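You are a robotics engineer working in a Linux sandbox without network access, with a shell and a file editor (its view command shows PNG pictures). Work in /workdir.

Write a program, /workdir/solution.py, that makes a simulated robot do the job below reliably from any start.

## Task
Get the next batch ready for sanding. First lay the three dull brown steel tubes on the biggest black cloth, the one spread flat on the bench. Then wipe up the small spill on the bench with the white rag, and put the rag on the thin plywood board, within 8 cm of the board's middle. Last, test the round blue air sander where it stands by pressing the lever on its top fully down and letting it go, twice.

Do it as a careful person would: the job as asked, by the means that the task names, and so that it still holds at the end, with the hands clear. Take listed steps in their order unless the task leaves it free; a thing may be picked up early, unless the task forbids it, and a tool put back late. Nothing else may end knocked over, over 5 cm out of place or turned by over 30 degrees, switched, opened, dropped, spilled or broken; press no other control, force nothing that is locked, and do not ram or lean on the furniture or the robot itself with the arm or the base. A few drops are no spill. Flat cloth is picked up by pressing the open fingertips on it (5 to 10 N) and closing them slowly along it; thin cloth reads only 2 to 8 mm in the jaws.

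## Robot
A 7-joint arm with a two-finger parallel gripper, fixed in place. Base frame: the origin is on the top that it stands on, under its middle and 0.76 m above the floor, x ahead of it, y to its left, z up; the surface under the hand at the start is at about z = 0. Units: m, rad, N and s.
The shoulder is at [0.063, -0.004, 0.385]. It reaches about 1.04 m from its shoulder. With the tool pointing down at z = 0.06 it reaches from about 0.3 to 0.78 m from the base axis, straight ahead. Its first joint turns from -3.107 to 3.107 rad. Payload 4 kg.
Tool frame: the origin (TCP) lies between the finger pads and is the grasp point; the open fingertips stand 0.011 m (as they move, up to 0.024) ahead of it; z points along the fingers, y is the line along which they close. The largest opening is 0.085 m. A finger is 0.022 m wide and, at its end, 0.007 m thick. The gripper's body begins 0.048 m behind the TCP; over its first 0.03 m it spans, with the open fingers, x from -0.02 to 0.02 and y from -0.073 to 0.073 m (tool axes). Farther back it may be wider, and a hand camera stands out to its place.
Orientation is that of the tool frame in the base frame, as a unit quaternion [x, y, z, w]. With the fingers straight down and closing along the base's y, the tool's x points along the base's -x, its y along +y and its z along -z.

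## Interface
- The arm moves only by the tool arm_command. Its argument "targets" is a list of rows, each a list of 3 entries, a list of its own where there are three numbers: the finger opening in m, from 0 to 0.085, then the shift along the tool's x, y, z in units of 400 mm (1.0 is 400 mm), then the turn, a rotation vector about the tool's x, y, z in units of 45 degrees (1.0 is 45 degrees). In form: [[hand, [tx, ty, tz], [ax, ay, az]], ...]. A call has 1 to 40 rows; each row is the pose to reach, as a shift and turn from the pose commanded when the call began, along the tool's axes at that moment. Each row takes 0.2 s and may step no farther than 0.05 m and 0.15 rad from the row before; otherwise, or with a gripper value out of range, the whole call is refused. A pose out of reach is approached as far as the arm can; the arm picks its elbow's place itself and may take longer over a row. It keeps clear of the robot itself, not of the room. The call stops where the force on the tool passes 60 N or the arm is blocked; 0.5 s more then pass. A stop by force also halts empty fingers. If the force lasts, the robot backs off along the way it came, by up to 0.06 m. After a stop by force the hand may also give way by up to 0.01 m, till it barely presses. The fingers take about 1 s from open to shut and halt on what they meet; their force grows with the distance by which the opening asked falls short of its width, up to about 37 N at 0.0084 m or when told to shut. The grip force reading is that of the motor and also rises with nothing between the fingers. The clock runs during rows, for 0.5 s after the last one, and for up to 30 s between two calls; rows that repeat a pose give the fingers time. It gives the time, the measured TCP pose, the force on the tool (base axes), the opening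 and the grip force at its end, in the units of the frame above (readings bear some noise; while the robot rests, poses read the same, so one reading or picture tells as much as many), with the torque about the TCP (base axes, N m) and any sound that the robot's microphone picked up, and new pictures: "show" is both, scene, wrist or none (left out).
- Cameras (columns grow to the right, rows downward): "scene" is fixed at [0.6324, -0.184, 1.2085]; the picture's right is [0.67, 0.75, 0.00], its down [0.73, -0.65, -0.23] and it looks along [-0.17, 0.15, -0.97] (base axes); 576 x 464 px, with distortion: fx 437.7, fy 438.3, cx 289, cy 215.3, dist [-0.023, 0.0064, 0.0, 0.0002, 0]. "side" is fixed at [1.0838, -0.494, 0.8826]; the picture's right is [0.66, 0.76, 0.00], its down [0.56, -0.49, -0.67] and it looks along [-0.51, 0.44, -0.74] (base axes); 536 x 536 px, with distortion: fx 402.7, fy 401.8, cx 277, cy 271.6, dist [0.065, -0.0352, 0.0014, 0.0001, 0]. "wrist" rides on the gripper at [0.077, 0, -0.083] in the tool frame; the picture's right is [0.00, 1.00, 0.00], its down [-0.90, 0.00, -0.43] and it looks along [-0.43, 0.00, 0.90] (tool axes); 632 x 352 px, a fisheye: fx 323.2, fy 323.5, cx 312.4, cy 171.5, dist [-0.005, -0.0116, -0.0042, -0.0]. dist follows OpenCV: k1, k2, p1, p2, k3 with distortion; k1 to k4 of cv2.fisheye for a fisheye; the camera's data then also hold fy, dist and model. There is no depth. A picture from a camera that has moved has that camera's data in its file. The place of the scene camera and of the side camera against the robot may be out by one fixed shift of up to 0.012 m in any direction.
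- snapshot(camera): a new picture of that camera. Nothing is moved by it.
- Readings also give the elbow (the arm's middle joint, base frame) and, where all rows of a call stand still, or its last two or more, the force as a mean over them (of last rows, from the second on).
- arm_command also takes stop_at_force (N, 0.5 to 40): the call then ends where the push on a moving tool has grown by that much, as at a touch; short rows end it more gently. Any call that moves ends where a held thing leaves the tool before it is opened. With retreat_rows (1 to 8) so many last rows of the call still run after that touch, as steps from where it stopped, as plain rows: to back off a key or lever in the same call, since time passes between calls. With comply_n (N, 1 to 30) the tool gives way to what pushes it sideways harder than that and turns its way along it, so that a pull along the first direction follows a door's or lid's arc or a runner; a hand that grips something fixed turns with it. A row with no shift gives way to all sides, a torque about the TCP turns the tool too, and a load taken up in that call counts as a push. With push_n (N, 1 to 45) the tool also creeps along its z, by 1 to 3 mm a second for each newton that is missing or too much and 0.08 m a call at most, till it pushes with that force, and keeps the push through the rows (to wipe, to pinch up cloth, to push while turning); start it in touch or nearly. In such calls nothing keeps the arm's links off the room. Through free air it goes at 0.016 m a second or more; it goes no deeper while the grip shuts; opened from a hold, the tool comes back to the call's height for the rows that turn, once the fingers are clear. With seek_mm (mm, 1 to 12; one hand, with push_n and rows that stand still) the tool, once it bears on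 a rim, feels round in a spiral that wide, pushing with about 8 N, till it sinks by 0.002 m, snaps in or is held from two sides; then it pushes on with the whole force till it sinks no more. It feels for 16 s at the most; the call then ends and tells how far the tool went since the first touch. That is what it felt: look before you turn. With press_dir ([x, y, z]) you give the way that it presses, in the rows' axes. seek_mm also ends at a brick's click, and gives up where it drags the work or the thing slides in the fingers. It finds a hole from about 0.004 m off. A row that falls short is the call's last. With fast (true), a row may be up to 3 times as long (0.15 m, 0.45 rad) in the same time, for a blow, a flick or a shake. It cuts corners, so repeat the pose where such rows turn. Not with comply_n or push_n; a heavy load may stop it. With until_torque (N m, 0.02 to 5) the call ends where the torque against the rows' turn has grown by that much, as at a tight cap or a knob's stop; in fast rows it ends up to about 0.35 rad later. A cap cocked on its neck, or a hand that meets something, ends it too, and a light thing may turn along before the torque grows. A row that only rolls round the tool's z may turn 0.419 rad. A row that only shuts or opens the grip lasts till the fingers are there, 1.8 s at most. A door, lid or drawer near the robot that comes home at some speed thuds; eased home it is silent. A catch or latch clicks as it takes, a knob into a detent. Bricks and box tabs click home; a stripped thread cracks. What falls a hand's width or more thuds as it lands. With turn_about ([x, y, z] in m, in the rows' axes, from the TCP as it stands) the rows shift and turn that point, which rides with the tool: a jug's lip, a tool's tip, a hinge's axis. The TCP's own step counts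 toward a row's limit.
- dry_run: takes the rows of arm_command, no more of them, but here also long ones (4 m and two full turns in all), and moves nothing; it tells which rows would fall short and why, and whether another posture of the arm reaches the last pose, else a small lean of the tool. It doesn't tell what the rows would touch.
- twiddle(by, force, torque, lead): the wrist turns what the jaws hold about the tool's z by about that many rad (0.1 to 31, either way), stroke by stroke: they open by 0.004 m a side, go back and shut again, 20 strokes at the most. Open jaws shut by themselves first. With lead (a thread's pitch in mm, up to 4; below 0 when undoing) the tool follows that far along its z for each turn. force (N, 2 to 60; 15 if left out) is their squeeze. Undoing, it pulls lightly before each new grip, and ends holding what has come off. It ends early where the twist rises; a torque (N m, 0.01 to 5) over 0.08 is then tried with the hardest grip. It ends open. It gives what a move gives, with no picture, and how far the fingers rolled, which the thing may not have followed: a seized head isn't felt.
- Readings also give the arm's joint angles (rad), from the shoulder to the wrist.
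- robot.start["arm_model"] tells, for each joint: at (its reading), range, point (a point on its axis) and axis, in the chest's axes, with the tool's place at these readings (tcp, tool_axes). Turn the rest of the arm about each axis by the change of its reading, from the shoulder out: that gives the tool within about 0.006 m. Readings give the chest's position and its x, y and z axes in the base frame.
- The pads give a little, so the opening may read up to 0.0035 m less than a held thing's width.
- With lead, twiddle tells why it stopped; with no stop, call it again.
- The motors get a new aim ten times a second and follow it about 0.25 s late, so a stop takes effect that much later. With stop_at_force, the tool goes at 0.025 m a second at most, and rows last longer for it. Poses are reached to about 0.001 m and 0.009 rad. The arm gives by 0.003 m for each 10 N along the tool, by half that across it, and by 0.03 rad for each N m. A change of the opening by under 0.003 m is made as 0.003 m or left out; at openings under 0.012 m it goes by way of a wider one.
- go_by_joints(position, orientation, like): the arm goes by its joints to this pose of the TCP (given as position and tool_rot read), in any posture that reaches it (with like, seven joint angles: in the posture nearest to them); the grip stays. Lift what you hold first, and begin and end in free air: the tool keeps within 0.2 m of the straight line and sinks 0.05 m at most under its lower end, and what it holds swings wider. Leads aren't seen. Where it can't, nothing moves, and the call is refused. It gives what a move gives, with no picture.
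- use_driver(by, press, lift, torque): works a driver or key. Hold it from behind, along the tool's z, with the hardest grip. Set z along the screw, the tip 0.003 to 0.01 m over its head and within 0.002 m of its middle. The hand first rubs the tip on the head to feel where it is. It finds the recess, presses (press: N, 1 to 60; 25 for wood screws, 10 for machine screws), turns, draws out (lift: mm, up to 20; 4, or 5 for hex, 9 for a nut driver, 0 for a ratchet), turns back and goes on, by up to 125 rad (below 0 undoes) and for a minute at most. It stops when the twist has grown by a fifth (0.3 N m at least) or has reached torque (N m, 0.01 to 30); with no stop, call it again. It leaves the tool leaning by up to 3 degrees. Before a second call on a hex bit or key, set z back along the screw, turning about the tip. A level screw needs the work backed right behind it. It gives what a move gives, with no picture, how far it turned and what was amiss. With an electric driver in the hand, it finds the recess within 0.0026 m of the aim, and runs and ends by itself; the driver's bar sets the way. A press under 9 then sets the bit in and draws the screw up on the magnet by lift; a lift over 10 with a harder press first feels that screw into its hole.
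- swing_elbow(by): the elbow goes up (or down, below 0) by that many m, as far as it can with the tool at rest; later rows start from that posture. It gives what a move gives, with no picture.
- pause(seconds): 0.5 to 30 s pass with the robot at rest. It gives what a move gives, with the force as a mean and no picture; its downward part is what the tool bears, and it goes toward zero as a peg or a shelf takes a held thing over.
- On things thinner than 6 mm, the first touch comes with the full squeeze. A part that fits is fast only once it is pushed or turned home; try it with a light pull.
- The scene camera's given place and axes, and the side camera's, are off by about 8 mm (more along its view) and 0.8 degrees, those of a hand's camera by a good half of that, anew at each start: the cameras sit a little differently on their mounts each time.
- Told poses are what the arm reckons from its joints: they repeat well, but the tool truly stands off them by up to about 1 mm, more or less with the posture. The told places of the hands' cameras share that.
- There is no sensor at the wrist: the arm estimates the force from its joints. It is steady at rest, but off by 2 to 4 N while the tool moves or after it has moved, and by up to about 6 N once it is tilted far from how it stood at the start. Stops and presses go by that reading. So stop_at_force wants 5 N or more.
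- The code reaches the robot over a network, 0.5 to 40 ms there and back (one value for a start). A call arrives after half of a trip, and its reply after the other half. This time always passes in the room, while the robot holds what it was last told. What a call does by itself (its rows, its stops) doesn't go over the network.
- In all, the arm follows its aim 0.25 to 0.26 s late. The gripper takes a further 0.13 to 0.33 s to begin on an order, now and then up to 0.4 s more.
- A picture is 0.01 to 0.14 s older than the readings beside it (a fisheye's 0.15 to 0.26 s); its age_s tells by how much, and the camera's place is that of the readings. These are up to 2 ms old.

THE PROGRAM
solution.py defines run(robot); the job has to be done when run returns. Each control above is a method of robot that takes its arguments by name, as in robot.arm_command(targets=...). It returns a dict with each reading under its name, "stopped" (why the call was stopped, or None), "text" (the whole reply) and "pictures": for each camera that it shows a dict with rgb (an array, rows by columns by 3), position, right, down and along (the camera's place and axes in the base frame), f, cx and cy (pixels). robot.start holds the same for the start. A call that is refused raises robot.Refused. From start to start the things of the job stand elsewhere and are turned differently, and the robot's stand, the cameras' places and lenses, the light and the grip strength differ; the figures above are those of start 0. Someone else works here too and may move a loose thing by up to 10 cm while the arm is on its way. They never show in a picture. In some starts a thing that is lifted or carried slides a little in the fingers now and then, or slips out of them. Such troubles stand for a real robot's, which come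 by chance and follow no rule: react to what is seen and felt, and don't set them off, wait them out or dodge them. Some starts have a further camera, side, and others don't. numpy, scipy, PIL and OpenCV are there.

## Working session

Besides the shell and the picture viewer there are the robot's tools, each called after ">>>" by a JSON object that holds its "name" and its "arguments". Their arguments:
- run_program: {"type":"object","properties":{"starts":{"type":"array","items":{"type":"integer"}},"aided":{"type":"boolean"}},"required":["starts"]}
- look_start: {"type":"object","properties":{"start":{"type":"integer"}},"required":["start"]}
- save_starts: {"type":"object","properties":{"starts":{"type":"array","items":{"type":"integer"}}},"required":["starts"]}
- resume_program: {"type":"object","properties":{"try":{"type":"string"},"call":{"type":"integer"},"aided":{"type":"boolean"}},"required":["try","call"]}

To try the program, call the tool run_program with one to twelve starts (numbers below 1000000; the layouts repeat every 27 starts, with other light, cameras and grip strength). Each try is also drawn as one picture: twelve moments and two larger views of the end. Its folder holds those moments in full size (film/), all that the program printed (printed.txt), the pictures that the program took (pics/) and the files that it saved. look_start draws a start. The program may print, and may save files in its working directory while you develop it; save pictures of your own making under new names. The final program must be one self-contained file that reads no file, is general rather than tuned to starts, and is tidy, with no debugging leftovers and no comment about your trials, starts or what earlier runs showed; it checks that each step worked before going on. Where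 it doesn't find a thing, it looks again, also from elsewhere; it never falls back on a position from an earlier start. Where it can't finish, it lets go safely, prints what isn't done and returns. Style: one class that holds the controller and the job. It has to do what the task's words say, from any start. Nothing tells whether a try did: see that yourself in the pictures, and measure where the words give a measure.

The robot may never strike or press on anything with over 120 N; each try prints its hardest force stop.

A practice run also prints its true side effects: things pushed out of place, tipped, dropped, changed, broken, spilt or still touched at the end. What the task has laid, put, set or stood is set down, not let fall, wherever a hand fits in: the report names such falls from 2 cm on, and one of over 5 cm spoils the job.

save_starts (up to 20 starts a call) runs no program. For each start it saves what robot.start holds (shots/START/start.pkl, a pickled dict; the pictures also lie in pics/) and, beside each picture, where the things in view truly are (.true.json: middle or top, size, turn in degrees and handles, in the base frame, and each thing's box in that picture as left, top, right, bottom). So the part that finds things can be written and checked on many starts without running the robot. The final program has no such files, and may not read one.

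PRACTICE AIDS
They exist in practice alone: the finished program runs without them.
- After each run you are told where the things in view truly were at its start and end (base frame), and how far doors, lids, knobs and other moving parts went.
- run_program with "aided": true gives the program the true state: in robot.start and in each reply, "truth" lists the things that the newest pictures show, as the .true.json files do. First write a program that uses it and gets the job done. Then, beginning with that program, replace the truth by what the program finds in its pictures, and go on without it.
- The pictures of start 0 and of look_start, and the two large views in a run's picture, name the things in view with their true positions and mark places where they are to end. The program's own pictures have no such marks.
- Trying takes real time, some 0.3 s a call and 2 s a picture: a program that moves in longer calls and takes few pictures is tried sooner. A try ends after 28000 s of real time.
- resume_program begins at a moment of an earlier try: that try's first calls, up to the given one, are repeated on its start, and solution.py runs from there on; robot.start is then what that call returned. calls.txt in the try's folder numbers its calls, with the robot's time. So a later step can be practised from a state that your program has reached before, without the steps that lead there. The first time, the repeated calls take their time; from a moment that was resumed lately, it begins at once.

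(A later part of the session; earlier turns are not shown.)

```bash
cd /workdir && cat dev/parts/c_find.py
```

```text
    # ------------------------------------------------------------------ finding things

    def colours(self, view):
        """The cells of a view that are pale, and those that have the colour of wood."""
        light, red, yellow, seen = self.from_above(view)
        bench = seen & (red > 4) & (yellow < 1.4 * red + 2) & (yellow > 0)
        level = np.median(light[bench]) if bench.sum() > 300 else 33.0
        bright = seen & (light > 1.2 * level + 5)
        pale = bright & (light > 1.25 * level + 9) & (np.abs(red) < 9) & (yellow > -17) & (yellow < 20)
        wood = bright & (yellow >= 20) & (yellow > 1.6 * red)
        return pale, wood

    def describe(self, view, mask):
        """A patch of a view as a thing: its middle, its area and how well it is seen."""
        rim = self.grown(mask, 0.02) & ~self.grown(mask, 0.008)
        centre = self.grid[mask].mean(axis=0)
        whole = self.from_above(view)[3][rim].mean()
        return {"centre": centre, "mask": mask, "rim": rim, "whole": whole, "area": mask.sum() * CELL ** 2,
                "radius": self.distance_to(~mask).max(),
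                "score": whole ** 4 * np.sqrt(self.sharpness(view, centre))}

    def boards_in(self, view):
        """Broad patches of wood."""
        wood = self.without_specks(self.without_gaps(self.colours(view)[1], 0.006), 0.02)
        cores = self.patches(~self.grown(~wood, 0.052), 0.001, 0.03)
        return [self.describe(view, wood & self.grown(core, 0.078)) for core in cores]

    def rags_in(self, view):
        """Pale patches of a rag's size that lie on the bench and aren't striped like a pile of tubes."""
        light, _, _, seen = self.from_above(view)
        pale = ndimage.binary_fill_holes(self.without_gaps(self.colours(view)[0], 0.006))
        slopes = np.stack(np.gradient(light), axis=-1)
        found = []
        for mask in self.patches(self.without_specks(pale, 0.012), 0.014, 0.07):
            rag = self.describe(view, mask)
            inner = slopes[~self.grown(~mask, 0.012)]
            weak, strong = np.linalg.eigvalsh(inner.T @ inner)
            if strong < 5 * weak and rag["whole"] > 0.55 and rag["radius"] > 0.035:
                found.append(rag)
        return found

    def spills_in(self, view):
        """Small, smooth, orange-brown patches that stand alone on the bench."""
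        light, red, yellow, seen = self.from_above(view)
        pale, wood = self.colours(view)
        found = []
        for mask in self.patches(self.without_specks(self.without_gaps(wood, 0.009), 0.007), 0.0007, 0.007):
            spill = self.describe(view, mask)
            inner = mask & wood
            hue = np.median(red[inner]) / np.median(yellow[inner])
            alone = 1 - (pale | wood)[spill["rim"]].mean()
            on_bench = (red[spill["rim"]] > 2).mean()
            if 0.33 < hue < 0.62 and alone > 0.7 and on_bench > 0.75 and spill["whole"] > 0.8 \
                    and spill["area"] < 9 * spill["radius"] ** 2:
                spill["score"] *= np.interp(hue, [0.33, 0.43], [0.2, 1.0]) * np.interp(spill["area"], [0.004, 0.007], [1.0, 0.1])
                found.append(spill)
        return found

    def sanders_in(self, view):
        """Strongly blue patches of the size of the sander's skirt."""
        lab, seen = self.sample(view, self.grid, SANDER_SKIRT_HEIGHT)
        light, red, yellow = cv2.split(cv2.GaussianBlur(lab, (0, 0), 0.7))
        blue = seen & (yellow < -17) & (red < -0.35 * yellow) & (light > 18) & (light < 75)
        found = []
        for patch in self.patches(self.grown(self.without_specks(blue, 0.004), 0.02), 0.004, 0.04):
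            sander = self.describe(view, self.hull(patch & blue))
            if 0.002 < sander["area"] < 0.02:
                sander["score"] *= np.interp(-np.median(yellow[patch & blue]), [18, 26], [0.1, 1.0])
                found.append(sander)
        return found

    def find(self, name, views, near=None):
        """The best sighting of a thing at the place on which most views agree, or None."""
        detect = {"board": self.boards_in, "rag": self.rags_in,
                  "spill": self.spills_in, "sander": self.sanders_in}[name]
        centre, radius = (SHOULDER[:2], 1.05) if near is None else (near, 0.22)
        sightings = [thing for view in views for thing in detect(view)
                     if np.linalg.norm(thing["centre"] - centre) < radius]
        if not sightings:
            return None
        self.things[name] = max(sightings, key=lambda thing: thing["score"] + sum(
            other["score"] for other in sightings if np.linalg.norm(other["centre"] - thing["centre"]) < 0.05))
        return self.things[name]

    def vote(self, views, masks):
        """The cells that are marked in most of the views that show them."""
        weights = [self.from_above(view)[3] * self.sharpness(view, self.grid) for view in views]
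        return sum(weight * (mask - 0.5) for weight, mask in zip(weights, masks)) > 0

    def find_cloth(self, views):
        """The broadest stretch of even blue-black on the bench; no cells if there is none."""
        smooth = [[cv2.medianBlur(cv2.blur(layer, (3, 3)), 5) for layer in self.from_above(view)[:3]] for view in views]
        seen = [self.from_above(view)[3] for view in views]
        for limit in np.arange(-7.0, 2.5, 1.0):
            dark = self.vote(views, [(light < 50) & (np.abs(red) < 7) & (yellow < limit) for light, red, yellow in smooth])
            depth = self.distance_to(~self.without_gaps(dark, 0.016))
            if depth.max() > 0.14:
                break
        else:
            return np.zeros(MAP_SHAPE, bool)
        middle = self.grown(depth == depth.max(), 0.12)
        voters, masks = [], []
        for view, (light, red, yellow), shown in zip(views, smooth, seen):
            if shown[middle].mean() > 0.25:
                level, tint, cast = (np.median(layer[middle & shown]) for layer in (light, red, yellow))
                voters.append(view)
                masks.append((light > 0.55 * level) & (light < 1.45 * level) & (np.abs(red - tint) < 2.5)
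                             & (np.abs(yellow - cast) < 2.8))
        cloth = self.without_specks(self.without_gaps(self.without_specks(self.vote(voters, masks), 0.008), 0.016), 0.04)
        return max(self.patches(cloth, 0.0, 9.0), key=lambda patch: patch[middle].sum(), default=cloth)

    def find_clutter(self, views):
        """Everything that is to be left alone and kept clear of."""
        clutter = self.vote(views, [self.without_gaps(np.logical_or(*self.colours(view)), 0.006) for view in views])
        for name in ("board", "rag", "spill"):
            clutter &= ~self.grown(self.mask_of(name), 0.016)
        return self.without_specks(clutter, 0.016) | self.grown(self.mask_of("sander"), 0.02)

    def mask_of(self, name):
        return self.things[name]["mask"] if name in self.things else np.zeros(MAP_SHAPE, bool)

    def trace_tube(self, view, centre, angle, slack=0.006):
        """Follows a light core between dark edges near this line; a tube, if it has a tube's length."""
        along, across = np.arange(-0.36, 0.361, 0.002), np.arange(-0.04, 0.0405, 0.001)
        length, middle = round(TUBE_LENGTH / 0.002), len(across) // 2
        for attempt in range(3):
            axis, normal = self.heading(angle), self.heading(angle + np.pi / 2)
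            lab, seen = self.sample(view, centre + along[:, None, None] * axis + across[:, None] * normal, TUBE_RADIUS)
            shade = cv2.blur(np.log(lab[..., 0] + 8), (3, 7))
            edges = ndimage.minimum_filter1d(shade, 4, axis=1)
            band = ndimage.uniform_filter1d(shade, 11, axis=1)
            core = shade - np.maximum(np.roll(edges, 6, axis=1), np.roll(edges, -7, axis=1))
            ground = np.minimum(np.roll(band, 14, axis=1), np.roll(band, -14, axis=1))
            against_pale = (ground - band - 0.2) * (ground > np.log(56))
            strength = np.maximum(core, against_pale) * seen
            if attempt == 2:
                break
            offsets, slopes = self.combinations(*((np.arange(-slack, slack + 1e-4, 0.001), np.arange(-0.08, 0.081, 0.008))
                                                  if attempt == 0 else
                                                  (np.arange(-0.002, 0.0021, 0.0005), np.arange(-0.014, 0.015, 0.002))))
            rows = np.flatnonzero(np.abs(along) < (0.24 if attempt == 0 else TUBE_LENGTH / 2))[::3]
            columns = middle + (offsets[:, None] + slopes[:, None] * along[rows]) / 0.001
            level = ndimage.gaussian_filter1d(np.sqrt(np.clip(strength, 0, 1)), 1.5, axis=1)
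            best = ndimage.map_coordinates(level, np.broadcast_arrays(rows, columns), order=1).sum(axis=1).argmax()
            line = np.clip(np.round(middle + (offsets[best] + slopes[best] * along) / 0.001), 0, 2 * middle).astype(int)
            rows = np.arange(len(along))
            evidence = (np.clip(strength[rows, line] / 0.16, 0, 1) - 0.5) * seen[rows, line]
            slide = along[(np.convolve(evidence, np.ones(length), "same") - np.abs(along)).argmax()]
            centre = centre + slide * axis + (offsets[best] + slopes[best] * slide) * normal
            angle += np.arctan(slopes[best])
        present, shown = strength[:, middle - 2:middle + 3].max(axis=1) > 0.08, seen[:, middle]
        body = shown & (np.abs(along) < TUBE_LENGTH / 2 - 0.006)
        if body.sum() < 0.3 * length or present[body].mean() < 0.85:
            return None
        ends = [shown & (np.abs(side * along - TUBE_LENGTH / 2 - 0.04) < 0.028) for side in (-1, 1)]
        overrun = [present[end].mean() for end in ends if end.sum() > 4]
        _, red, yellow = np.median(lab[body, middle], axis=0)
        sides = np.median(np.linalg.norm((lab[body, middle + 13] - lab[body, middle - 13]) * [0.5, 1, 1], axis=1))
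        score = (body.sum() / length * (0.4 + 0.3 * len(overrun)) * (1 - 0.85 * np.mean(overrun or [0]))
                 * np.interp(yellow, [0.5, 4, 15, 22], [0, 1, 1, 0]) * np.interp(red, [-2, 1, 9, 14], [0, 1, 1, 0])
                 * np.interp(np.median(strength[body, middle]), [0.08, 0.35], [0.2, 1])
                 * np.interp(present[body].mean(), [0.85, 0.97], [0.3, 1]) * np.interp(sides, [4, 9], [1, 0.6]))
        if score < 0.15:
            return None
        return {"centre": centre, "angle": angle, "score": score, "weight": score ** 2 * self.sharpness(view, centre)}

    def sight_along_tube(self, view, tube):
        """Corrects a tube's line from close by, by its two dark edges; None if it isn't there."""
        along, across = np.arange(-0.15, 0.151, 0.003), np.arange(-0.03, 0.0301, 0.0005)
        axis, normal = self.heading(tube["angle"]), self.heading(tube["angle"] + np.pi / 2)
        lab, seen = self.sample(view, tube["centre"] + along[:, None, None] * axis + across[:, None] * normal, TUBE_RADIUS)
        shade = cv2.GaussianBlur(np.log(lab[..., 0] + 8), (0, 0), 1.0)
        core = ndimage.uniform_filter1d(shade, 15, axis=1)
        left, right = core - np.roll(shade, 12, axis=1), core - np.roll(shade, -12, axis=1)
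        strength = (left + right) / 2 * (np.minimum(left, right) > 0) * ndimage.minimum_filter1d(seen, 25, axis=1)
        pivot = (self.pos + 0.06 * self.rot.apply(UP))[:2] @ axis - tube["centre"] @ axis
        offsets, slopes = self.combinations(np.arange(-0.008, 0.0081, 0.00025), np.arange(-0.03, 0.031, 0.005))
        columns = (offsets[:, None] + slopes[:, None] * (along - pivot) - across[0]) / 0.0005
        values = ndimage.map_coordinates(strength, np.broadcast_arrays(np.arange(len(along)), columns), order=1)
        best = np.argmax(values.sum(axis=1) * (1 - 2 * np.abs(slopes)))
        if (values[best] > 0.12).sum() < 10 or abs(offsets[best]) > 0.0075:
            return None
        return {"centre": tube["centre"] + (offsets[best] - slopes[best] * pivot) * normal, "angle": tube["angle"] + slopes[best]}

    def tubes_in(self, view):
        """The dull tubes that a view shows."""
        shown = self.grid[self.from_above(view)[3]]
        if not len(shown):
            return []
        cell = 0.0025
        places = np.stack(np.meshgrid(*(np.arange(low, high, cell) for low, high in zip(shown.min(0), shown.max(0))),
                                      indexing="ij"), axis=-1)
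        lab, seen = self.sample(view, places, TUBE_RADIUS)
        shade = np.clip(110 * np.log((lab[..., 0] + 8) / 12), 0, 255).astype(np.uint8)
        lines = cv2.createLineSegmentDetector().detect(shade)[0]
        lines = [] if lines is None else places[0, 0] + cell * lines.reshape(-1, 2, 2)[..., ::-1]
        allowed = self.from_above(view)[3] & ~self.grown(self.clutter, 0.012)
        tubes = []
        for start, end in sorted(lines, key=lambda line: -np.linalg.norm(line[1] - line[0])):
            points = np.linspace(start, end, 7)
            if np.linalg.norm(end - start) < 0.06:
                break
            if self.lookup(allowed, points).mean() < 0.6 \
                    or any(self.distance_to_tube(points, tube).max() < 0.012 for tube in tubes):
                continue
            tube = self.trace_tube(view, points[3], self.angle_of(end - start), slack=0.009)
            if tube and all(self.tube_gap(tube, other) > 0.008 for other in tubes):
                tubes.append(tube)
        return tubes

    def tube_gap(self, tube, other):
        """How far one sighting of a tube lies from another."""
        return np.median(self.distance_to_tube(self.along_tube(tube["centre"], tube["angle"]), other))

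    def update_tubes(self, views):
        """Replaces what is known of the tubes by what these views show; hidden ones are kept."""
        sightings = [dict(tube, views={k}) for k, view in enumerate(views) for tube in self.tubes_in(view)]
        tubes = []
        for sighting in sorted(sightings, key=lambda tube: -tube["weight"]):
            same = [tube for tube in tubes if not tube["views"] & sighting["views"] and self.tube_gap(sighting, tube) < 0.025]
            if same:
                tube = min(same, key=lambda tube: self.tube_gap(sighting, tube))
                tube["views"] |= sighting["views"]
                tube["score"] += sighting["score"]
            else:
                tubes.append(sighting)
        tubes = [tube for tube in tubes if self.radius_of(tube["centre"]) < 1.12 and
                 (tube["score"] > 0.42 or any(self.tube_gap(tube, old) < 0.025 for old in self.tubes))]
        for old in self.tubes:
            points = self.along_tube(old["centre"], old["angle"])
            same = [tube for tube in tubes if self.tube_gap(old, tube) < 0.025]
            if not same and all(self.lookup(self.from_above(view)[3], points).mean() < 0.75 for view in views):
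                tubes.append(old)
            for tube in same:
                tube["score"] = max(tube["score"], old["score"])
        self.tubes = tubes

    def find_lever_pad(self, view, near):
        """The middle of the pale square pad on the sander's lever, or None."""
        cell = 0.001
        places = near + cell * (np.moveaxis(np.indices((261, 261)), 0, -1) - 130)
        lab, seen = self.sample(view, places, LEVER_PAD_HEIGHT)
        light, red, yellow = cv2.split(cv2.GaussianBlur(lab, (0, 0), 1.0))
        blue = seen & (yellow < -15) & (red < -0.35 * yellow)
        if blue.sum() * cell ** 2 < 0.0003:
            return None
        grey = light * (seen & (np.abs(red) < 8) & (np.abs(yellow) < 13))
        plateau = cv2.erode(grey, cv2.getStructuringElement(cv2.MORPH_ELLIPSE, (29, 29)))
        plateau[ndimage.distance_transform_edt(~ndimage.binary_opening(blue, iterations=2)) * cell > 0.07] = 0
        if plateau.max() < 45:
            return None
        patch = max(self.patches(grey > 0.85 * plateau.max(), 0.0, 1.0, cell), key=lambda part: plateau[part].max())
        depth = ndimage.distance_transform_edt(patch) * cell
        return places[depth > depth.max() - 0.002].mean(axis=0) if 0.014 < depth.max() < 0.028 else None

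    def find_smears(self, view, place):
        """The wet spots around this place, and how much of the bench there the view shows."""
        cell = 0.002
        offsets = cell * (np.moveaxis(np.indices((181, 181)), 0, -1) - 90)
        radius = np.linalg.norm(offsets, axis=-1)
        lab, seen = self.sample(view, place + offsets, 0.0)
        light, red, yellow = cv2.split(cv2.GaussianBlur(lab, (0, 0), 0.8))
        pale = self.without_specks(self.colours(view)[0], 0.016)
        things = self.clutter | self.mask_of("board") | self.hull(self.cloth) | pale
        bare = ndimage.binary_erosion(seen, iterations=4) & (self.lookup(self.distance_to(things), place + offsets) > 0.022)
        if not bare.any():
            return np.empty((0, 2)), 0.0
        glow = light + yellow - 0.6 * red
        ground = cv2.medianBlur(np.clip(2 * np.where(bare, glow, np.median(glow[bare])), 0, 255).astype(np.uint8), 61) / 2
        wet = np.zeros_like(bare)
        for spot in self.patches(seen & (glow > ground + 9), 2e-5, 1.0, cell):
            if bare[spot].mean() > 0.7:
                wet |= spot & (radius < 0.14)
        return (place + offsets)[wet], bare[radius < 0.07].mean()

    def refit_board(self, views):
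        """Fits the board's known outline to what shows of it beside the rag and the arm."""
        board = self.things["board"]
        evidence = np.zeros(MAP_SHAPE)
        for view in views:
            pale, wood = self.colours(view)
            shown = self.from_above(view)[3] & ~self.grown(self.without_gaps(pale, 0.03), 0.004)
            evidence += shown * np.where(wood & ~self.clutter, 1.0, -1.0) * self.sharpness(view, board["centre"])
        evidence = np.tanh(2 * evidence).astype(np.float32)
        shape = self.grid[::2, ::2][board["mask"][::2, ::2]] - board["centre"]
        best = np.zeros(3)
        for reach, turn, count in ((0.12, 0.6, 13), (0.016, 0.08, 9)):
            moves = best + np.stack(self.combinations(*(np.linspace(-r, r, count) for r in (reach, reach, turn))), axis=-1)
            points = board["centre"] + moves[:, None, :2] + self.turned(shape, moves[:, 2])
            fit = self.lookup(evidence, points).mean(axis=1) - np.linalg.norm(moves * [0.6, 0.6, 0.05], axis=1)
            best, outline = moves[fit.argmax()], points[fit.argmax()]
        mask = np.zeros(MAP_SHAPE, bool)
        mask[tuple(np.clip(np.round((outline - MAP_ORIGIN) / CELL), 0, np.subtract(MAP_SHAPE, 1)).astype(int).T)] = True
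        if np.linalg.norm(best[:2]) > 0.012:
            self.things["board"] = dict(board, centre=board["centre"] + best[:2], mask=self.hull(mask))
```

```bash
cd /workdir && cat dev/parts/d_move.py dev/parts/e_tubes.py
```

```text
    # ------------------------------------------------------------------ moving

    def measured_pose(self):
        return np.array(self.reading["position"], float), Rotation.from_quat(self.reading["tool_rot"])

    @staticmethod
    def tip_ahead(opening):
        """How far the fingertips stand ahead of the TCP: they swing on links as they close."""
        return np.sqrt(0.0572 ** 2 - (opening / 2 - 0.006) ** 2) - 0.033

    def tip_drop(self, axes, opening):
        """How far the lowest corner of the fingertips lies under the TCP, given the tool's axes."""
        extent = [FINGER_WIDTH / 2, opening / 2 + FINGER_THICKNESS, self.tip_ahead(opening)]
        return np.abs(axes[..., 2, :]) @ extent

    @staticmethod
    def wrist_distance(pos, pointing):
        return np.linalg.norm(pos - HAND_LENGTH * pointing - SHOULDER, axis=-1)

    def allows(self, pos, rot):
        """Whether the arm reaches a pose with its hand clear of the bench and of its own stand."""
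        hand = pos + rot.apply(HAND_OUTLINE)
        outside = np.maximum(PLATE[0] * [1, 1, -1] - hand, hand - PLATE[1])
        return (WRIST_RANGE[0] < self.wrist_distance(pos, rot.apply(UP)) < WRIST_RANGE[1] + 0.003
                and abs(self.to_polar(pos, rot)[5]) < ROLL_LIMIT
                and hand[:, 2].min() > 0.008
                and np.linalg.norm(np.maximum(outside, 0), axis=1).min() > 0.018
                and self.radius_of(hand).min() > 0.09
                and np.linalg.norm(hand[:, :2] - MAST, axis=1).min() > 0.08)

    def to_polar(self, pos, rot):
        """A pose as the arm sees it: azimuth, radius, height, the tool's two leans and its roll."""
        azimuth = self.angle_of(pos - SHOULDER)
        local = self.yaw(-azimuth) * rot
        pointing = local.apply(UP)
        axis = np.cross(pointing, UP)
        size = np.linalg.norm(axis)
        lean = axis / max(size, 1e-9) * np.arctan2(size, -pointing[2])
        roll = (Rotation.from_rotvec(-lean) * local * DOWN.inv()).as_rotvec()[2]
        return np.array([azimuth, self.radius_of(pos), pos[2], lean[0], -lean[1], roll])

    def from_polar(self, polar):
        azimuth, radius, height, sideways, outward, roll = polar
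        return (self.at_height(SHOULDER[:2] + radius * self.heading(azimuth), height),
                self.yaw(azimuth) * Rotation.from_rotvec([sideways, -outward, 0.0]) * self.yaw(roll) * DOWN)

    def hand_yaw(self):
        polar = self.to_polar(self.pos, self.rot)
        return polar[0] + polar[5]

    def tips_at(self, place, height, yaw):
        """The pose that has the shut fingertips here, leaning as little as the arm's reach allows."""
        azimuth, radius = self.angle_of(place - SHOULDER[:2]), self.radius_of(place)
        for outward in np.arange(np.interp(radius, [0.22, 0.42], [-0.36, 0.0]), 1.0, 0.02):
            rot = self.from_polar([azimuth, radius, height, 0.0, outward, yaw - azimuth])[1]
            pos = self.at_height(place, height) - self.tip_ahead(0.0) * rot.apply(UP)
            if self.wrist_distance(pos, rot.apply(UP)) < WRIST_RANGE[1] - 0.035:
                break
        return pos, rot

    def viewpoint(self, place, distance):
        """A pose from which the hand camera looks down on a place."""
        azimuth, radius = self.angle_of(place - SHOULDER[:2]), self.radius_of(place)
        for outward in np.arange(np.interp(radius, [0.1, 0.3, 0.6], [-0.3, 0.05, 0.3]), 1.3, 0.03):
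            rot = self.from_polar([azimuth, radius, 0.0, 0.0, outward, 0.0])[1]
            pos = self.at_height(place, 0.0) - rot.apply(distance * np.array([-0.35, 0.0, 0.937]) + [0.077, 0.0, -0.083])
            if self.wrist_distance(pos, rot.apply(UP)) < WRIST_RANGE[1] - 0.035:
                break
        return pos, rot

    def route(self, corners, step=0.045):
        """The rows of a way through polar poses, swinging round the base."""
        poses = []
        for start, end in zip(corners, corners[1:]):
            count = 1
            while True:
                leg = [self.from_polar(polar) for polar in np.linspace(start, end, count + 1)]
                excess = max(max(np.linalg.norm(b[0] - a[0]) / step, (a[1].inv() * b[1]).magnitude() / 0.14)
                             for a, b in zip(leg, leg[1:]))
                excess = max(excess, np.abs(end - start).max() / count / 0.2)
                if excess <= 1:
                    break
                count = int(np.ceil(count * excess))
            poses += leg[1:]
        return poses

    def send(self, poses, opening=None, **options):
        """Moves through these poses, a row each; False if the arm stopped or fell short."""
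        openings = np.broadcast_to(self.opening if opening is None else opening, len(poses))
        for first in range(0, len(poses), 40):
            part = list(zip(poses, openings))[first:first + 40]
            back = self.rot.inv()
            rows = [[float(width), (back.apply(pos - self.pos) / 0.4).tolist(),
                     ((back * rot).as_rotvec() / (np.pi / 4)).tolist()] for (pos, rot), width in part]
            self.reading = self.robot.arm_command(targets=rows, **options)
            (self.pos, self.rot), self.opening = part[-1]
            pos, rot = self.measured_pose()
            cut_short = bool(self.reading["stopped"]) or "out of reach" in self.reading["text"]
            unloaded = np.linalg.norm(self.reading["wrist_force"]) < 5
            if cut_short or "push_n" in options or (unloaded and np.linalg.norm(pos - self.pos) > 0.002):
                self.pos = pos
            if (cut_short or unloaded) and (rot * self.rot.inv()).magnitude() > 0.02:
                self.rot = rot
            if cut_short:
                return False
        return True

    def glide(self, pos, step=0.03, rest=0, **options):
        """Moves in a straight line, and stays there for some rows."""
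        count = max(1, int(np.ceil(np.linalg.norm(pos - self.pos) / step)))
        points = list(np.linspace(self.pos, pos, count + 1)[1:]) + [pos] * rest
        return self.send([(point, self.rot) for point in points], **options)

    def touch(self, pos):
        """Feels its way towards a position; True if it met something."""
        self.glide(pos, step=0.004, stop_at_force=TOUCH_FORCE)
        return bool(self.reading["stopped"])

    def set_opening(self, opening):
        return self.send([(self.pos, self.rot)] * 2, opening)

    def travel(self, pos, rot, opening=None):
        """Backs out of where the hand is, goes to a pose over everything on the bench, and settles."""
        start, end = self.to_polar(self.pos, self.rot), self.to_polar(pos, rot)
        leaving = [start]
        if self.pos[2] < 0.09:
            leaving.append(self.to_polar(self.pos - 0.03 * self.rot.apply(UP) + 0.03 * UP, self.rot))
        corners = [leaving[-1]]
        if np.linalg.norm((pos - self.pos)[:2]) > 0.12:
            for polar in (leaving[-1], end):
                if polar[2] < TRAVEL_HEIGHT - 0.02:
                    corners.append(np.r_[polar[0], polar[1] - 0.1 * max(polar[4], 0), TRAVEL_HEIGHT, polar[3:]])
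        out, way = self.route(leaving, 0.03), self.route(corners + [end]) + [(pos, rot)]
        opening = self.opening if opening is None else opening
        arrived = self.send(out + way, [self.opening] * len(out) + [opening] * len(way))
        joints = self.reading["joint angles"]
        twisted = joints[5] < 0 or abs(joints[2]) > 1.5 or abs(joints[4]) > 2.0
        if not self.reading["stopped"] and (twisted or not arrived) and min(self.pos[2], pos[2]) > 0.17:
            return self.change_posture(pos, rot) or arrived
        return arrived

    def change_posture(self, pos, rot):
        """Goes to a pose by the joints, in the plain elbow-up posture."""
        polar = self.to_polar(pos, rot)
        try:
            self.reading = self.robot.go_by_joints(position=pos.tolist(), orientation=rot.as_quat().tolist(),
                                                   like=[float(polar[0]), 0.4, 0.0, 1.8, 0.0, 0.9, float(polar[5])])
        except self.robot.Refused:
            return False
        self.pos, self.rot = self.measured_pose() if self.reading["stopped"] else (pos, rot)
        return not self.reading["stopped"]

    # ------------------------------------------------------------------ looking

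    def picture(self, camera):
        return self.robot.snapshot(camera=camera)["pictures"][camera]

    def hand_view(self):
        return self.as_view("wrist", self.picture("wrist"))

    def all_views(self):
        return [self.as_view(name, self.picture(name)) for name in self.camera_shift]

    def survey(self, stops):
        """Views of every camera with the hand over places given by their azimuth and radius."""
        if self.angle_of(self.pos - SHOULDER) > 0:
            stops = stops[::-1]
        views = []
        for azimuth, radius in stops:
            self.travel(*self.viewpoint(SHOULDER[:2] + radius * self.heading(azimuth), 0.58), WIDE_OPEN)
            views += self.all_views()
        return views

    def map_bench(self):
        """Looks the bench over, calibrates the cameras and finds the things of the job."""
        first = [self.as_view(name, picture) for name, picture in self.robot.start["pictures"].items()]
        views = self.survey(FIRST_SURVEY)
        self.calibrate_hand_camera([view for view in first + views if view["name"] == "wrist"])
        for name in self.camera_shift.keys() - {"wrist"}:
            self.calibrate_fixed_camera(name, views)
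        self.take_stock(views)
        if len(self.things) < 4 or len(self.tubes) < TUBE_COUNT or not self.cloth.any():
            self.take_stock(views + self.survey(WIDE_SURVEY))

    def take_stock(self, views):
        for name in ("board", "rag", "spill", "sander"):
            self.find(name, views)
        self.cloth = self.find_cloth(views)
        self.clutter = self.find_clutter(views)
        self.update_tubes(views)

    def inspect(self, name, distance):
        """Takes a close look at a thing, and searches for it if it is no longer there."""
        for _ in range(3):
            if name in self.things:
                place = self.things[name]["centre"]
                self.travel(*self.viewpoint(place, distance), WIDE_OPEN)
                thing = self.find(name, [self.hand_view()], near=place)
                if thing and (thing["whole"] > 0.95 or np.linalg.norm(thing["centre"] - place) < 0.03):
                    return thing
                if thing or self.find(name, self.all_views(), near=place):
                    continue
            if not self.find(name, self.survey(WIDE_SURVEY)):
                return None
        return self.things.get(name)

    # ------------------------------------------------------------------ the tubes

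    def free_cloth(self):
        """A map layer of how deep each cell lies inside the bare part of the cloth."""
        return self.distance_to(~self.cloth | self.clutter | self.grown(self.mask_of("rag"), 0.012))

    def on_cloth(self, tube):
        return self.lookup(self.free_cloth(), self.along_tube(tube["centre"], tube["angle"])).min() > 0.01

    def room_at(self, points, tubes):
        """The distance from these places to the nearest thing on the bench."""
        things = self.clutter | self.mask_of("board") | self.mask_of("rag") | self.mask_of("spill")
        return np.min([self.lookup(self.distance_to(things), points)]
                      + [self.distance_to_tube(points, tube) - TUBE_RADIUS for tube in tubes], axis=0)

    def grasp_pose(self, tube, offset, flip, pitch, bank):
        """The pose of the hand shut on a tube, pitched along it and banked round it, tips just off the bench."""
        frame = self.yaw(tube["angle"]) * Rotation.from_rotvec(np.multiply.outer(bank, [1.0, 0.0, 0.0]))
        rot = frame * Rotation.from_rotvec(np.multiply.outer(pitch, [0.0, 1.0, 0.0])) * self.yaw(flip) * DOWN
        point = self.at_height(tube["centre"] + np.multiply.outer(offset, self.heading(tube["angle"])), TUBE_RADIUS)
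        pos = point - (self.tip_ahead(2 * TUBE_RADIUS) - 0.005) * rot.apply(UP)
        upward = frame.apply(UP)
        rise = (self.tip_drop(rot.as_matrix(), 2 * TUBE_RADIUS) - pos[..., 2]) / upward[..., 2]
        return pos + rise[..., None] * upward, rot

    def plan_grasp(self, tube):
        """The best grasp of a tube: upright, in its middle and with room for the fingers, as far as can be."""
        offset, flip, pitch, bank = self.combinations(
            np.linspace(-0.135, 0.135, 19), [0.0, np.pi], np.radians(np.arange(-52, 53, 4)), np.radians(np.arange(-46, 47, 2)))
        pos, rot = self.grasp_pose(tube, offset, flip, pitch, bank)
        reach = self.wrist_distance(pos, rot.apply(UP))
        along, across = self.combinations([-0.012, 0.0, 0.012], [-0.023, -0.014, 0.014, 0.023])
        spots = np.unique(offset)
        fingers = (tube["centre"] + (spots[:, None] + along)[..., None] * self.heading(tube["angle"])
                   + across[:, None] * self.heading(tube["angle"] + np.pi / 2))
        room = self.room_at(fingers, [other for other in self.tubes if other is not tube]).min(axis=1)
        spot_cost = np.interp(room, [-0.006, 0.003, 0.012], [6.0, 1.0, 0.0]) + 1.5 * self.lookup(self.cloth, fingers).max(axis=1)
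        for miss in self.missed_grasps:
            spot_cost += 0.8 * (np.linalg.norm(fingers.mean(axis=1) - miss, axis=1) < 0.02)
        roll = self.wrap(tube["angle"] + flip - self.angle_of(pos - SHOULDER))
        cost = (np.interp(offset, spots, spot_cost) + 10 * np.abs(offset) + np.abs(pitch) + 5 * np.abs(bank) + 25 * bank ** 2
                + 0.2 * np.abs(roll) + 0.1 * (rot * self.rot.inv()).magnitude() + 5 * np.maximum(0.36 - reach, 0))
        reachable = np.flatnonzero((reach > WRIST_RANGE[0] + 0.01) & (reach < WRIST_RANGE[1]))
        for k in reachable[np.argsort(cost[reachable])][:1500]:
            if self.allows(pos[k], rot[k]):
                firm = abs(bank[k]) < 0.16 and abs(offset[k]) < np.interp(abs(pitch[k]), [0.25, 0.6], [0.07, 0.02])
                return {"shape": (offset[k], flip[k], pitch[k], bank[k]), "pos": pos[k], "rot": rot[k], "firm": firm}
        return None

    def approach_tube(self, tube):
        """Brings the hand just over a tube, looking again on the way. The tube and its grasp, or None."""
        grasp = self.plan_grasp(tube)
        for _ in range(4):
            if grasp is None:
                return None
            self.travel(grasp["pos"] - 0.13 * grasp["rot"].apply(UP) + 0.04 * UP, grasp["rot"], WIDE_OPEN)
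            view = self.hand_view()
            self.update_tubes([view])
            near = [other for other in self.tubes if not self.on_cloth(other) and self.tube_gap(other, tube) < 0.13]
            if not near:
                return None
            tube, planned = min(near, key=lambda other: self.tube_gap(other, tube)), grasp
            grasp = self.plan_grasp(tube)
            if grasp is None or np.linalg.norm(grasp["pos"] - planned["pos"]) > 0.07 \
                    or (grasp["rot"] * planned["rot"].inv()).magnitude() > 0.5:
                continue
            self.travel(grasp["pos"] - 0.04 * grasp["rot"].apply(UP), grasp["rot"], TUBE_OPENING)
            axis = self.sight_along_tube(self.hand_view(), tube)
            if axis:
                tube.update(axis)
                grasp["pos"], grasp["rot"] = self.grasp_pose(tube, *grasp["shape"])
                return tube, grasp
        return None

    def holds_tube(self):
        return 0.007 < self.reading["width"] < 0.018

    def grip_tube(self, grasp):
        """Feels for the bench on both sides of the tube and shuts the fingers just over it."""
        rot, pointing = grasp["rot"], grasp["rot"].apply(UP)
        axes = rot.as_matrix()

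        def lowest(opening):
            return grasp["pos"] + pointing * (self.tip_drop(axes, opening) - grasp["pos"][2]) / pointing[2]

        floor = lowest(TUBE_OPENING)
        self.send(self.route([self.to_polar(self.pos, self.rot), self.to_polar(floor - 0.018 * pointing, rot)], 0.015))
        self.touch(floor + 0.005 * pointing)
        felt = self.measured_pose()[0][2] - floor[2]
        if felt > 0.0045:
            return False
        lift = (max(felt, -0.002) + np.interp(abs(axes[2, 1]), [0.1, 0.35], [0.0012, -0.0008])) * UP
        openings = [0.024, 0.02, 0.016, 0.016, 0.0, 0.0, 0.0]
        self.send([(lowest(max(opening, 2 * TUBE_RADIUS)) + lift, rot) for opening in openings], openings)
        return self.holds_tube()

    def places_on_cloth(self):
        """Places for a tube well inside the bare cloth, beside those that lie there; the best first."""
        depth = self.free_cloth()
        centres = self.grid[::3, ::3][depth[::3, ::3] > 0.04]
        index, angle = self.combinations(np.arange(len(centres)), np.radians(np.arange(0, 180, 10)))
        points = self.along_tube(centres[index], angle, 9)
        margin = self.lookup(depth, points).min(axis=1)
        cost = -np.minimum(margin, 0.1) + 0.1 * np.abs(self.radius_of(centres[index]) - 0.52)
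        usable = margin > 0.025
        for tube in self.tubes:
            usable &= self.distance_to_tube(points, tube).min(axis=1) > 0.042
            if self.on_cloth(tube):
                cost += 0.1 * np.abs(self.wrap(angle - tube["angle"], np.pi))
        return [(centres[index[k]], angle[k]) for k in np.argsort(cost) if usable[k]]

    def places_in_easy_reach(self, tube):
        """Free places near a tube at which the hand can take it upright; the best first."""
        dx, dy, turn = self.combinations(*[np.arange(-0.32, 0.321, 0.02)] * 2, np.radians(np.arange(-45, 46, 15)))
        shift = np.stack([dx, dy], axis=-1)
        centre, angle = tube["centre"] + shift, tube["angle"] + turn
        points = self.along_tube(centre, angle)
        room = self.room_at(points, self.tubes).min(axis=1)
        passage = self.room_at(self.along_tube(centre - shift / 2, angle - turn / 2), self.tubes).min(axis=1)
        radius = self.radius_of(centre)
        cost = (np.hypot(dx, dy) + 0.12 * np.abs(turn) + 0.4 * self.lookup(self.grown(self.cloth, 0.02), points).mean(axis=1)
                + 20 * np.maximum(0.035 - room, 0) + 20 * np.maximum(0.015 - passage, 0)
                + 4 * np.maximum(radius - 0.70, 0) + 4 * np.maximum(0.38 - radius, 0))
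        return [(centre[k], angle[k]) for k in np.argsort(cost)]

    def plan_carry(self, tube, places, lift):
        """The rows that take the held tube, low over the bench, to the first of these places with a clear way."""
        foot = np.linalg.norm(self.grid - FOOT, axis=-1) < FOOT_RADIUS
        room = self.distance_to(self.clutter | foot)
        held = self.rot.inv().apply(self.at_height(self.along_tube(tube["centre"], tube["angle"]), TUBE_RADIUS) - self.pos)
        here = self.to_polar(self.pos, self.rot)
        start = here + [0.0, -0.15 * lift * (here[1] > 0.68), lift, 0.0, 0.0, 0.0]
        for centre, angle in places[:6] + places[6:600:25]:
            ways = []
            for turn in (angle - tube["angle"], angle - tube["angle"] + np.pi):
                pos = self.at_height(centre, lift) + self.yaw(turn).apply(self.pos - self.at_height(tube["centre"], 0.0))
                if not self.allows(pos, self.yaw(turn) * self.rot):
                    continue
                end = self.to_polar(pos, self.yaw(turn) * self.rot)
                middle = np.clip(start[1], 0.42, 0.62)
                for corners in ([start, end], [start, np.r_[start[0], middle, start[2:]], np.r_[end[0], middle, end[2:]], end]):
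                    way = self.route(corners, 0.025)
                    if all(self.allows(p, r) and self.lookup(room, p + r.apply(held)).min() > 0.012 for p, r in way[1:]):
                        ways.append(way)
                        break
            if ways:
                return self.route([here, start], 0.012) + min(ways, key=len)
        return None

    def move_tube(self, tube):
        """Lays a tube on the cloth, or, where it can't be held firmly, first brings it into easy reach."""
        approach = self.approach_tube(tube)
        if approach is None:
            return
        tube, grasp = approach
        if not self.grip_tube(grasp):
            self.missed_grasps.append(grasp["pos"][:2] + 0.02 * grasp["rot"].apply(UP)[:2])
            self.set_opening(TUBE_OPENING)
            return
        self.tubes = [other for other in self.tubes if other is not tube]
        start, start_rot = self.pos, self.rot
        way = ((grasp["firm"] and self.plan_carry(tube, self.places_on_cloth(), TUBE_LIFT))
               or self.plan_carry(tube, self.places_in_easy_reach(tube), TUBE_DRAG_LIFT))
        if way:
            self.send(way)
        if self.holds_tube():
            self.touch(self.at_height(self.pos, start[2] - 0.005))
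        self.send([(self.pos, self.rot)] * 3, [0.017, TUBE_OPENING, TUBE_OPENING])
        turn = self.rot * start_rot.inv()
        self.tubes.append(dict(tube, angle=tube["angle"] + turn.as_rotvec()[2],
                               centre=(self.pos + turn.apply(self.at_height(tube["centre"], 0.0) - start))[:2]))

    def lay_tubes(self):
        """Brings tube after tube onto the cloth, till three are seen lying on it."""
        searches = 0
        for _ in range(14):
            waiting = sorted((tube for tube in self.tubes if not self.on_cloth(tube)), key=lambda tube: -tube["score"])
            missing = TUBE_COUNT - (len(self.tubes) - len(waiting))
            if missing <= 0 or not self.cloth.any():
                break
            if waiting:
                self.move_tube(min(waiting[:missing], key=lambda tube: abs(self.radius_of(tube["centre"]) - 0.5)))
                if self.lookup(self.cloth, self.pos) > 0.5:
                    self.look_at_cloth(self.pos[:2])
            elif searches < 2:
                searches += 1
                self.update_tubes(self.survey(WIDE_SURVEY))
        return sum(self.on_cloth(tube) for tube in self.tubes) >= TUBE_COUNT

    def look_at_cloth(self, place):
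        self.travel(*self.viewpoint(place, 0.45), WIDE_OPEN)
        self.update_tubes(self.all_views())
```

```bash
cd /workdir && cat dev/parts/f_rag.py dev/parts/g_sander.py dev/debug.py
```

```text
    # ------------------------------------------------------------------ the rag

    def holds_rag(self):
        return self.rag_shape is not None and self.reading["width"] > 0.0006

    def hanging_rag(self):
        """Points of the held rag in the tool frame, drooping from the pinch."""
        spread = np.linalg.norm(self.rag_shape, axis=1, keepdims=True)
        return np.hstack([0.85 * self.rag_shape * [1, -1], self.tip_ahead(0.0) + 0.5 * spread])

    def plan_pinch(self, rag):
        """Where and with what yaw to pinch the rag: near its middle, and if possible not over the black cloth."""
        centres = self.grid[::2, ::2][rag["mask"][::2, ::2]]
        index, roll = self.combinations(np.arange(len(centres)), np.radians(np.arange(-90, 91, 15)))
        place = centres[index]
        yaw = self.angle_of(place - SHOULDER[:2]) + roll
        reach = RAG_OPENING / 2 + FINGER_THICKNESS
        fingers = place[:, None] + self.turned(np.stack(self.combinations([-0.011, 0.011], [-reach, 0, reach]), axis=-1), yaw)
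        inside = self.lookup(self.distance_to(~rag["mask"]), fingers).min(axis=1)
        cloth, board = self.hull(self.cloth), self.mask_of("board")
        off_cloth = self.lookup(self.distance_to(cloth) - self.distance_to(~cloth), fingers).min(axis=1)
        off_edge = self.lookup(self.distance_to(board) + self.distance_to(~board), fingers).min(axis=1)
        cost = (np.linalg.norm(place - rag["centre"], axis=1) + 0.004 * np.abs(roll)
                + 10 * np.maximum(0.014 - inside, 0) + np.interp(off_cloth, [-0.03, 0.0, 0.012], [0.13, 0.08, 0.0])
                + 3 * np.maximum(0.02 - off_edge, 0)
                + np.interp(self.radius_of(place), [0.2, 0.26, 0.3, 0.69, 0.8], [1.0, 0.02, 0.0, 0.0, 0.05]))
        for tube in self.tubes:
            cost += 10 * np.maximum(0.025 - self.distance_to_tube(fingers, tube).min(axis=1), 0)
        for miss in self.missed_grasps:
            cost += 0.04 * (np.linalg.norm(place - miss, axis=1) < 0.02)
        cost += 0.1 * np.abs(roll) * ((self.radius_of(place) > 0.69) | (self.radius_of(place) < 0.26))
        return place[cost.argmin()], yaw[cost.argmin()]

    def pinch_pose(self, place, height, yaw):
        upright = self.at_height(place, height + self.tip_ahead(0.0)), self.yaw(yaw) * DOWN
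        return upright if 0.26 <= self.radius_of(place) < 0.6 else self.tips_at(place, height, yaw)

    def pick_rag(self):
        """Presses the open fingertips on the rag, shuts them slowly and lifts it."""
        for _ in range(5):
            rag = self.inspect("rag", 0.48)
            if rag is None:
                return False
            place, yaw = self.plan_pinch(rag)
            pos, rot = self.pinch_pose(place, 0.0, yaw)
            self.travel(pos + 0.07 * UP, rot, RAG_OPENING)
            if not self.still_there(rag, self.hand_view()):
                continue
            self.glide(pos + 0.025 * UP)
            self.touch(pos - 0.012 * UP)
            openings = [*np.linspace(RAG_OPENING, 0.015, 6)[1:], 0.0, 0.0, 0.0, 0.0]
            self.send([(self.pos, self.rot)] * len(openings), openings, push_n=PINCH_FORCE)
            self.rag_shape = self.turned(self.grid[::4, ::4][rag["mask"][::4, ::4]] - place, -yaw)
            self.glide(self.pos + 0.05 * UP, step=0.015)
            if self.holds_rag():
                self.travel(*self.tips_at(place, RAG_LIFT, yaw))
            if self.holds_rag():
                return True
            self.missed_grasps.append(place)
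            self.release_rag()
        return False

    def still_there(self, rag, view):
        """Whether a view shows the rag where it was seen before."""
        shown = self.from_above(view)[3] & self.grown(rag["mask"], 0.06) & ~self.mask_of("board")
        bright = np.logical_or(*self.colours(view))
        gone = shown & ~bright & ~self.grown(~rag["mask"], 0.022)
        new = shown & self.colours(view)[0] & ~self.grown(rag["mask"], 0.025)
        return self.without_specks(gone | new, 0.008).sum() * CELL ** 2 < 0.002

    def release_rag(self):
        """Opens the fingers, and notes that the rag is now to be looked for under the hand."""
        self.set_opening(RAG_OPENING)
        centre = self.pos[:2] + self.turned(self.rag_shape, self.hand_yaw()).mean(axis=0)
        self.things["rag"] = dict(self.things["rag"], centre=centre, mask=np.zeros(MAP_SHAPE, bool))
        self.rag_shape = None

    def rag_yaw(self, place, shape, layer):
        """The yaw at which the rag, spread round this place, covers the least of a map layer."""
        azimuth = self.angle_of(place - SHOULDER[:2])
        roll = np.linspace(-1.9, 1.9, 39)
        cover = self.lookup(layer, place + self.turned(shape, azimuth + roll)).mean(axis=1)
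        return azimuth + roll[np.argmin(cover + 0.04 * np.abs(roll - self.to_polar(self.pos, self.rot)[5]))]

    def look_past_rag(self, place):
        """Holds the rag aside, so that the hand camera sees this place."""
        view = self.hand_view()
        ring = self.at_height(np.concatenate([place + r * self.heading(np.arange(12) * np.pi / 6) for r in (0.04, 0.09)]), 0.0)
        best, yaw = (np.inf, self.pos, self.rot), self.hand_yaw()
        for distance, angle in zip(*self.combinations([0.1, 0.15, 0.2, 0.25], np.arange(16) * np.pi / 8)):
            spot = place + distance * self.heading(angle)
            pos, rot = self.tips_at(spot, RAG_LIFT + 0.03, yaw)
            if 0.27 < self.radius_of(spot) < 0.72 and self.allows(pos, rot):
                pixels = self.project(view, self.pos + (self.rot * rot.inv()).apply(ring - pos))
                hidden = 1 - cv2.remap(view["free"], pixels[None], None, cv2.INTER_NEAREST).mean()
                best = min(best, (hidden + distance + 0.3 * np.linalg.norm(pos - self.pos), pos, rot), key=lambda b: b[0])
        self.travel(*best[1:])
        return self.hand_view()

    def rub(self, place):
        """Wipes to and fro over a place, then across, then round in a closing spiral."""
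        hard = self.clutter | self.mask_of("board") | (np.linalg.norm(self.grid - FOOT, axis=-1) < FOOT_RADIUS)
        yaw = self.rag_yaw(place, self.rag_shape, 2.0 * self.grown(hard, 0.05) + 0.6 * self.grown(self.hull(self.cloth), 0.03))
        lanes = np.array([[1, 0], [-1, 0], [-1, 0.5], [1, 0.5], [1, -0.5], [-1, -0.5]])
        turns = np.linspace(0, 1, 36)
        spiral = self.heading(4.3 + 4.5 * np.pi * turns) * (1.05 - 0.8 * turns)[:, None]
        strokes = self.turned(WIPE_RADIUS * np.concatenate([lanes, lanes[:, ::-1], spiral]), self.angle_of(place - SHOULDER[:2]))
        room = self.distance_to(hard)
        for _ in range(6):
            strokes[self.lookup(room, place + strokes) < 0.035] *= 0.8
        pos, rot = self.tips_at(place, 0.0, yaw)
        start = pos + self.at_height(strokes[0], 0.0)
        if not (self.travel(start + RAG_LIFT * UP, rot) and self.glide(start + 0.018 * UP)):
            return
        self.touch(start - 0.004 * UP)
        corners = self.pos + self.at_height(strokes - strokes[0], 0.0)
        rows = [(point, rot) for a, b in zip(corners, corners[1:])
                for point in np.linspace(a, b, int(np.ceil(np.linalg.norm(b - a) / 0.018)) + 1)[1:]]
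        if self.holds_rag():
            self.send(rows, push_n=WIPE_FORCE, press_dir=rot.inv().apply(-UP).tolist())
        if self.holds_rag():
            self.glide(self.pos + RAG_LIFT * UP)

    def wipe_spill(self):
        """Wipes with the rag till the hand camera sees no more of the spill."""
        if self.wet_place is None:
            spill = self.inspect("spill", 0.36)
            if spill is None:
                return False
            self.wet_place = spill["centre"]
            self.inspect("board", 0.45)
        for _ in range(6):
            if not self.holds_rag() and not self.pick_rag():
                return False
            self.rub(self.wet_place)
            view = self.look_past_rag(self.wet_place) if self.holds_rag() else None
            if not self.holds_rag():
                self.release_rag()
            elif self.looks_dry(view):
                return True
        return False

    def looks_dry(self, view):
        """Whether a view shows the spill gone; if not, notes where to wipe next."""
        wet, _ = self.find_smears(view, self.things["spill"]["centre"])
        if len(wet) * 0.002 ** 2 < DRY_AREA:
            return True
        self.wet_place = wet[np.linalg.norm(wet - wet.mean(axis=0), axis=1).argmin()]
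        return False

    def put_rag_on_board(self):
        """Sets the rag down with its middle over the board's, and measures where it came to lie."""
        if "board" not in self.things:
            return False
        distance = np.inf
        for _ in range(4):
            if not self.holds_rag() and not self.pick_rag():
                return False
            self.refit_board([self.look_past_rag(self.things["board"]["centre"])])
            self.lower_rag_onto_board()
            self.release_rag()
            rag = self.inspect("rag", 0.5)
            if rag is None:
                return False
            self.refit_board(self.all_views())
            distance = np.linalg.norm(rag["centre"] - self.things["board"]["centre"])
            if distance < RAG_TOLERANCE:
                break
        return distance < 0.08

    def lower_rag_onto_board(self):
        middle = self.rag_shape.mean(axis=0)
        for _ in range(3):
            board = self.things["board"]
            yaw = self.rag_yaw(board["centre"], self.rag_shape - middle, ~board["mask"] + 3.0 * self.grown(self.clutter, 0.03))
            place = board["centre"] - self.turned(middle[None], yaw)[0]
            if not (self.holds_rag() and self.travel(*self.tips_at(place, RAG_LIFT, yaw))):
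                break
            self.refit_board(self.all_views())
            if np.linalg.norm(self.things["board"]["centre"] - board["centre"]) < 0.025:
                break
        pos, rot = self.tips_at(place, BOARD_TOP, yaw)
        if self.holds_rag():
            self.send(self.route([self.to_polar(self.pos, self.rot), self.to_polar(pos + 0.018 * UP, rot)], 0.025))
        if self.holds_rag():
            self.touch(self.at_height(self.pos, pos[2] - 0.004))

    # ------------------------------------------------------------------ the sander

    def hover_over_lever(self):
        """Brings the shut fingertips over the lever's pad; the pose in which they just touch it, or None."""
        sander = self.inspect("sander", 0.38)
        if sander is None:
            return None
        place = self.find_lever_pad(self.hand_view(), sander["centre"])
        place = sander["centre"] if place is None else place
        for _ in range(3):
            pos, rot = self.tips_at(place, LEVER_PAD_HEIGHT, self.angle_of(place - SHOULDER[:2]))
            self.travel(pos - 0.05 * rot.apply(UP), rot, 0.0)
            pad = self.find_lever_pad(self.hand_view(), place)
            if pad is None:
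                return None
            if np.linalg.norm(pad - place) < 0.012:
                return self.at_height(pos[:2] + pad - place, LEVER_PAD_HEIGHT + self.tip_drop(rot.as_matrix(), 0.0))
            place = pad
        return None

    def press_lever(self, top):
        """Presses the lever till it yields no more and lets it go; True if it went all the way."""
        self.glide(top + 0.008 * UP, step=0.02, rest=1)
        idle = self.reading["wrist_force"][2]
        self.glide(top - (LEVER_TRAVEL - 0.003) * UP, step=0.003, stop_at_force=15.0)
        clicked, bottomed = "click" in self.reading["text"], False
        for _ in range(14):
            height = self.reading["position"][2]
            moving = self.glide(self.pos - 0.003 * UP, step=0.0016)
            clicked |= "click" in self.reading["text"]
            depth, force = top[2] - self.reading["position"][2], self.reading["wrist_force"][2] - idle
            stalled = height - self.reading["position"][2] < 0.0007 and force > 10
            bottomed = (stalled or force > LEVER_FORCE_LIMIT) and (clicked or abs(depth - LEVER_TRAVEL) < 0.004)
            if bottomed or not moving or force > LEVER_FORCE_LIMIT or depth > LEVER_TRAVEL + 0.008:
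                break
        self.glide(top + 0.022 * UP, step=0.007, rest=2)
        return bottomed

    def test_sander(self):
        presses = 0
        for _ in range(5):
            top = self.hover_over_lever()
            while top is not None and presses < 2 and self.press_lever(top):
                presses += 1
            if presses == 2:
                return True
        return False

    # ------------------------------------------------------------------ the job

    def withdraw(self):
        """Sets down whatever the hand still holds and lifts the hand clear."""
        if self.opening == 0 and self.reading["width"] > 0.0006:
            self.touch(self.at_height(self.pos, 0.02))
            self.set_opening(0.04)
        self.rag_shape = None
        polar = self.to_polar(self.pos, self.rot)
        self.travel(*self.from_polar([polar[0], np.clip(polar[1], 0.38, 0.6), 0.32, 0.0, 0.0, polar[5]]))

    def run(self):
        steps = [("laying the three dull tubes on the black cloth", self.lay_tubes),
                 ("wiping up the spill", self.wipe_spill),
                 ("putting the rag on the plywood board", self.put_rag_on_board),
                 ("pressing the sander's lever twice", self.test_sander)]
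        try:
            self.map_bench()
            while steps and steps[0][1]():
                steps.pop(0)
        except self.robot.Refused as refusal:
            print(f"The robot refused a move: {refusal}")
        self.withdraw()
        print("Not done: " + "; ".join(name for name, _ in steps) if steps else "The job is done.")


def run(robot):
    BenchJob(robot).run()


# ---- development logging
import pickle, time, sys
np.set_printoptions(suppress=True, precision=4, linewidth=200)
class Spy:
    def __init__(s, robot): s.r=robot; s.start=robot.start; s.Refused=robot.Refused; s.n=0; s.last=robot.start; s.meta=[]
    def __getattr__(s, name):
        def call(**kw):
            r=getattr(s.r,name)(**kw); s.n+=1
            f=sys._getframe(1); st=[]
            while f and len(st)<3:
                if f.f_code.co_name not in('send','picture','w','<listcomp>'): st.append(f.f_code.co_name)
                f=f.f_back
            if name=='snapshot':
                p=r['pictures'][kw['camera']]
                with open(f"v{s.n:03d}_{kw['camera']}.pkl",'wb') as fh:
                    pickle.dump(dict(pic={k:v for k,v in p.items() if k!='rgb'},jpg=cv2.imencode('.png',p['rgb'])[1].tobytes(),reading={k:v for k,v in s.last.items() if k not in('pictures','arm_model')},by=st,rag=s.job.rag_shape),fh)
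                if kw['camera']=='wrist': print(f"#{s.n} look {'<'.join(st)}")
            else:
                s.last=r
                ex=[l[:150] for l in r['text'].split('\n') if l.split(':')[0] not in ('clock','position','tool_rot','wrist_force','moment','width','grip_force','joint angles','elbow','chest position','chest axes','mean force') and not l.startswith('joints allow')]
                ex=['touch' if 'changed by as much' in l else l for l in ex]
                print(f"#{s.n} {'<'.join(st[:2])} t={r['clock']} p={r['position']} F={r['wrist_force']} w={r['width']} q={np.round(r['joint angles'],1).tolist()} {ex or ''}")
            return r
        return call
def brief(x):
    if isinstance(x,dict): return {k:brief(v) for k,v in x.items() if k in('centre','angle','score','shape','firm','whole','area')}
    if isinstance(x,(list,tuple)): return [brief(v) for v in x] if len(x)<8 else f'list{len(x)}'
    if isinstance(x,np.ndarray): return x.round(4).tolist() if x.size<8 else f'arr{x.shape}'
    if isinstance(x,(float,np.floating)): return round(float(x),4)
    return bool(x) if isinstance(x,np.bool_) else x
def watch(name,after=None):
    f=getattr(BenchJob,name)
    def w(self,*a,**k):
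        r=f(self,*a,**k); print('   >',name,a[0] if a and isinstance(a[0],str) else '',brief(after(self) if after else r))
        if name=='map_bench':
            pickle.dump({k:getattr(self,k) for k in('camera_shift','cloth','clutter','things','tubes')},open('map.pkl','wb'))
        return r
    setattr(BenchJob,name,w)
for n in('find','plan_grasp','sight_along_tube','grip_tube','plan_pinch','still_there','find_smears','find_lever_pad','press_lever','lay_tubes','wipe_spill','put_rag_on_board','rag_yaw'): watch(n)
watch('update_tubes',lambda s:[[*t['centre'],round(np.degrees(t['angle'])%180,1),round(t['score'],1)] for t in s.tubes]); watch('refit_board',lambda s:s.things['board']['centre']); watch('map_bench',lambda s:list(s.camera_shift.values()))
def run(robot):
    spy=Spy(robot); spy.job=BenchJob(spy); spy.job.run()
```

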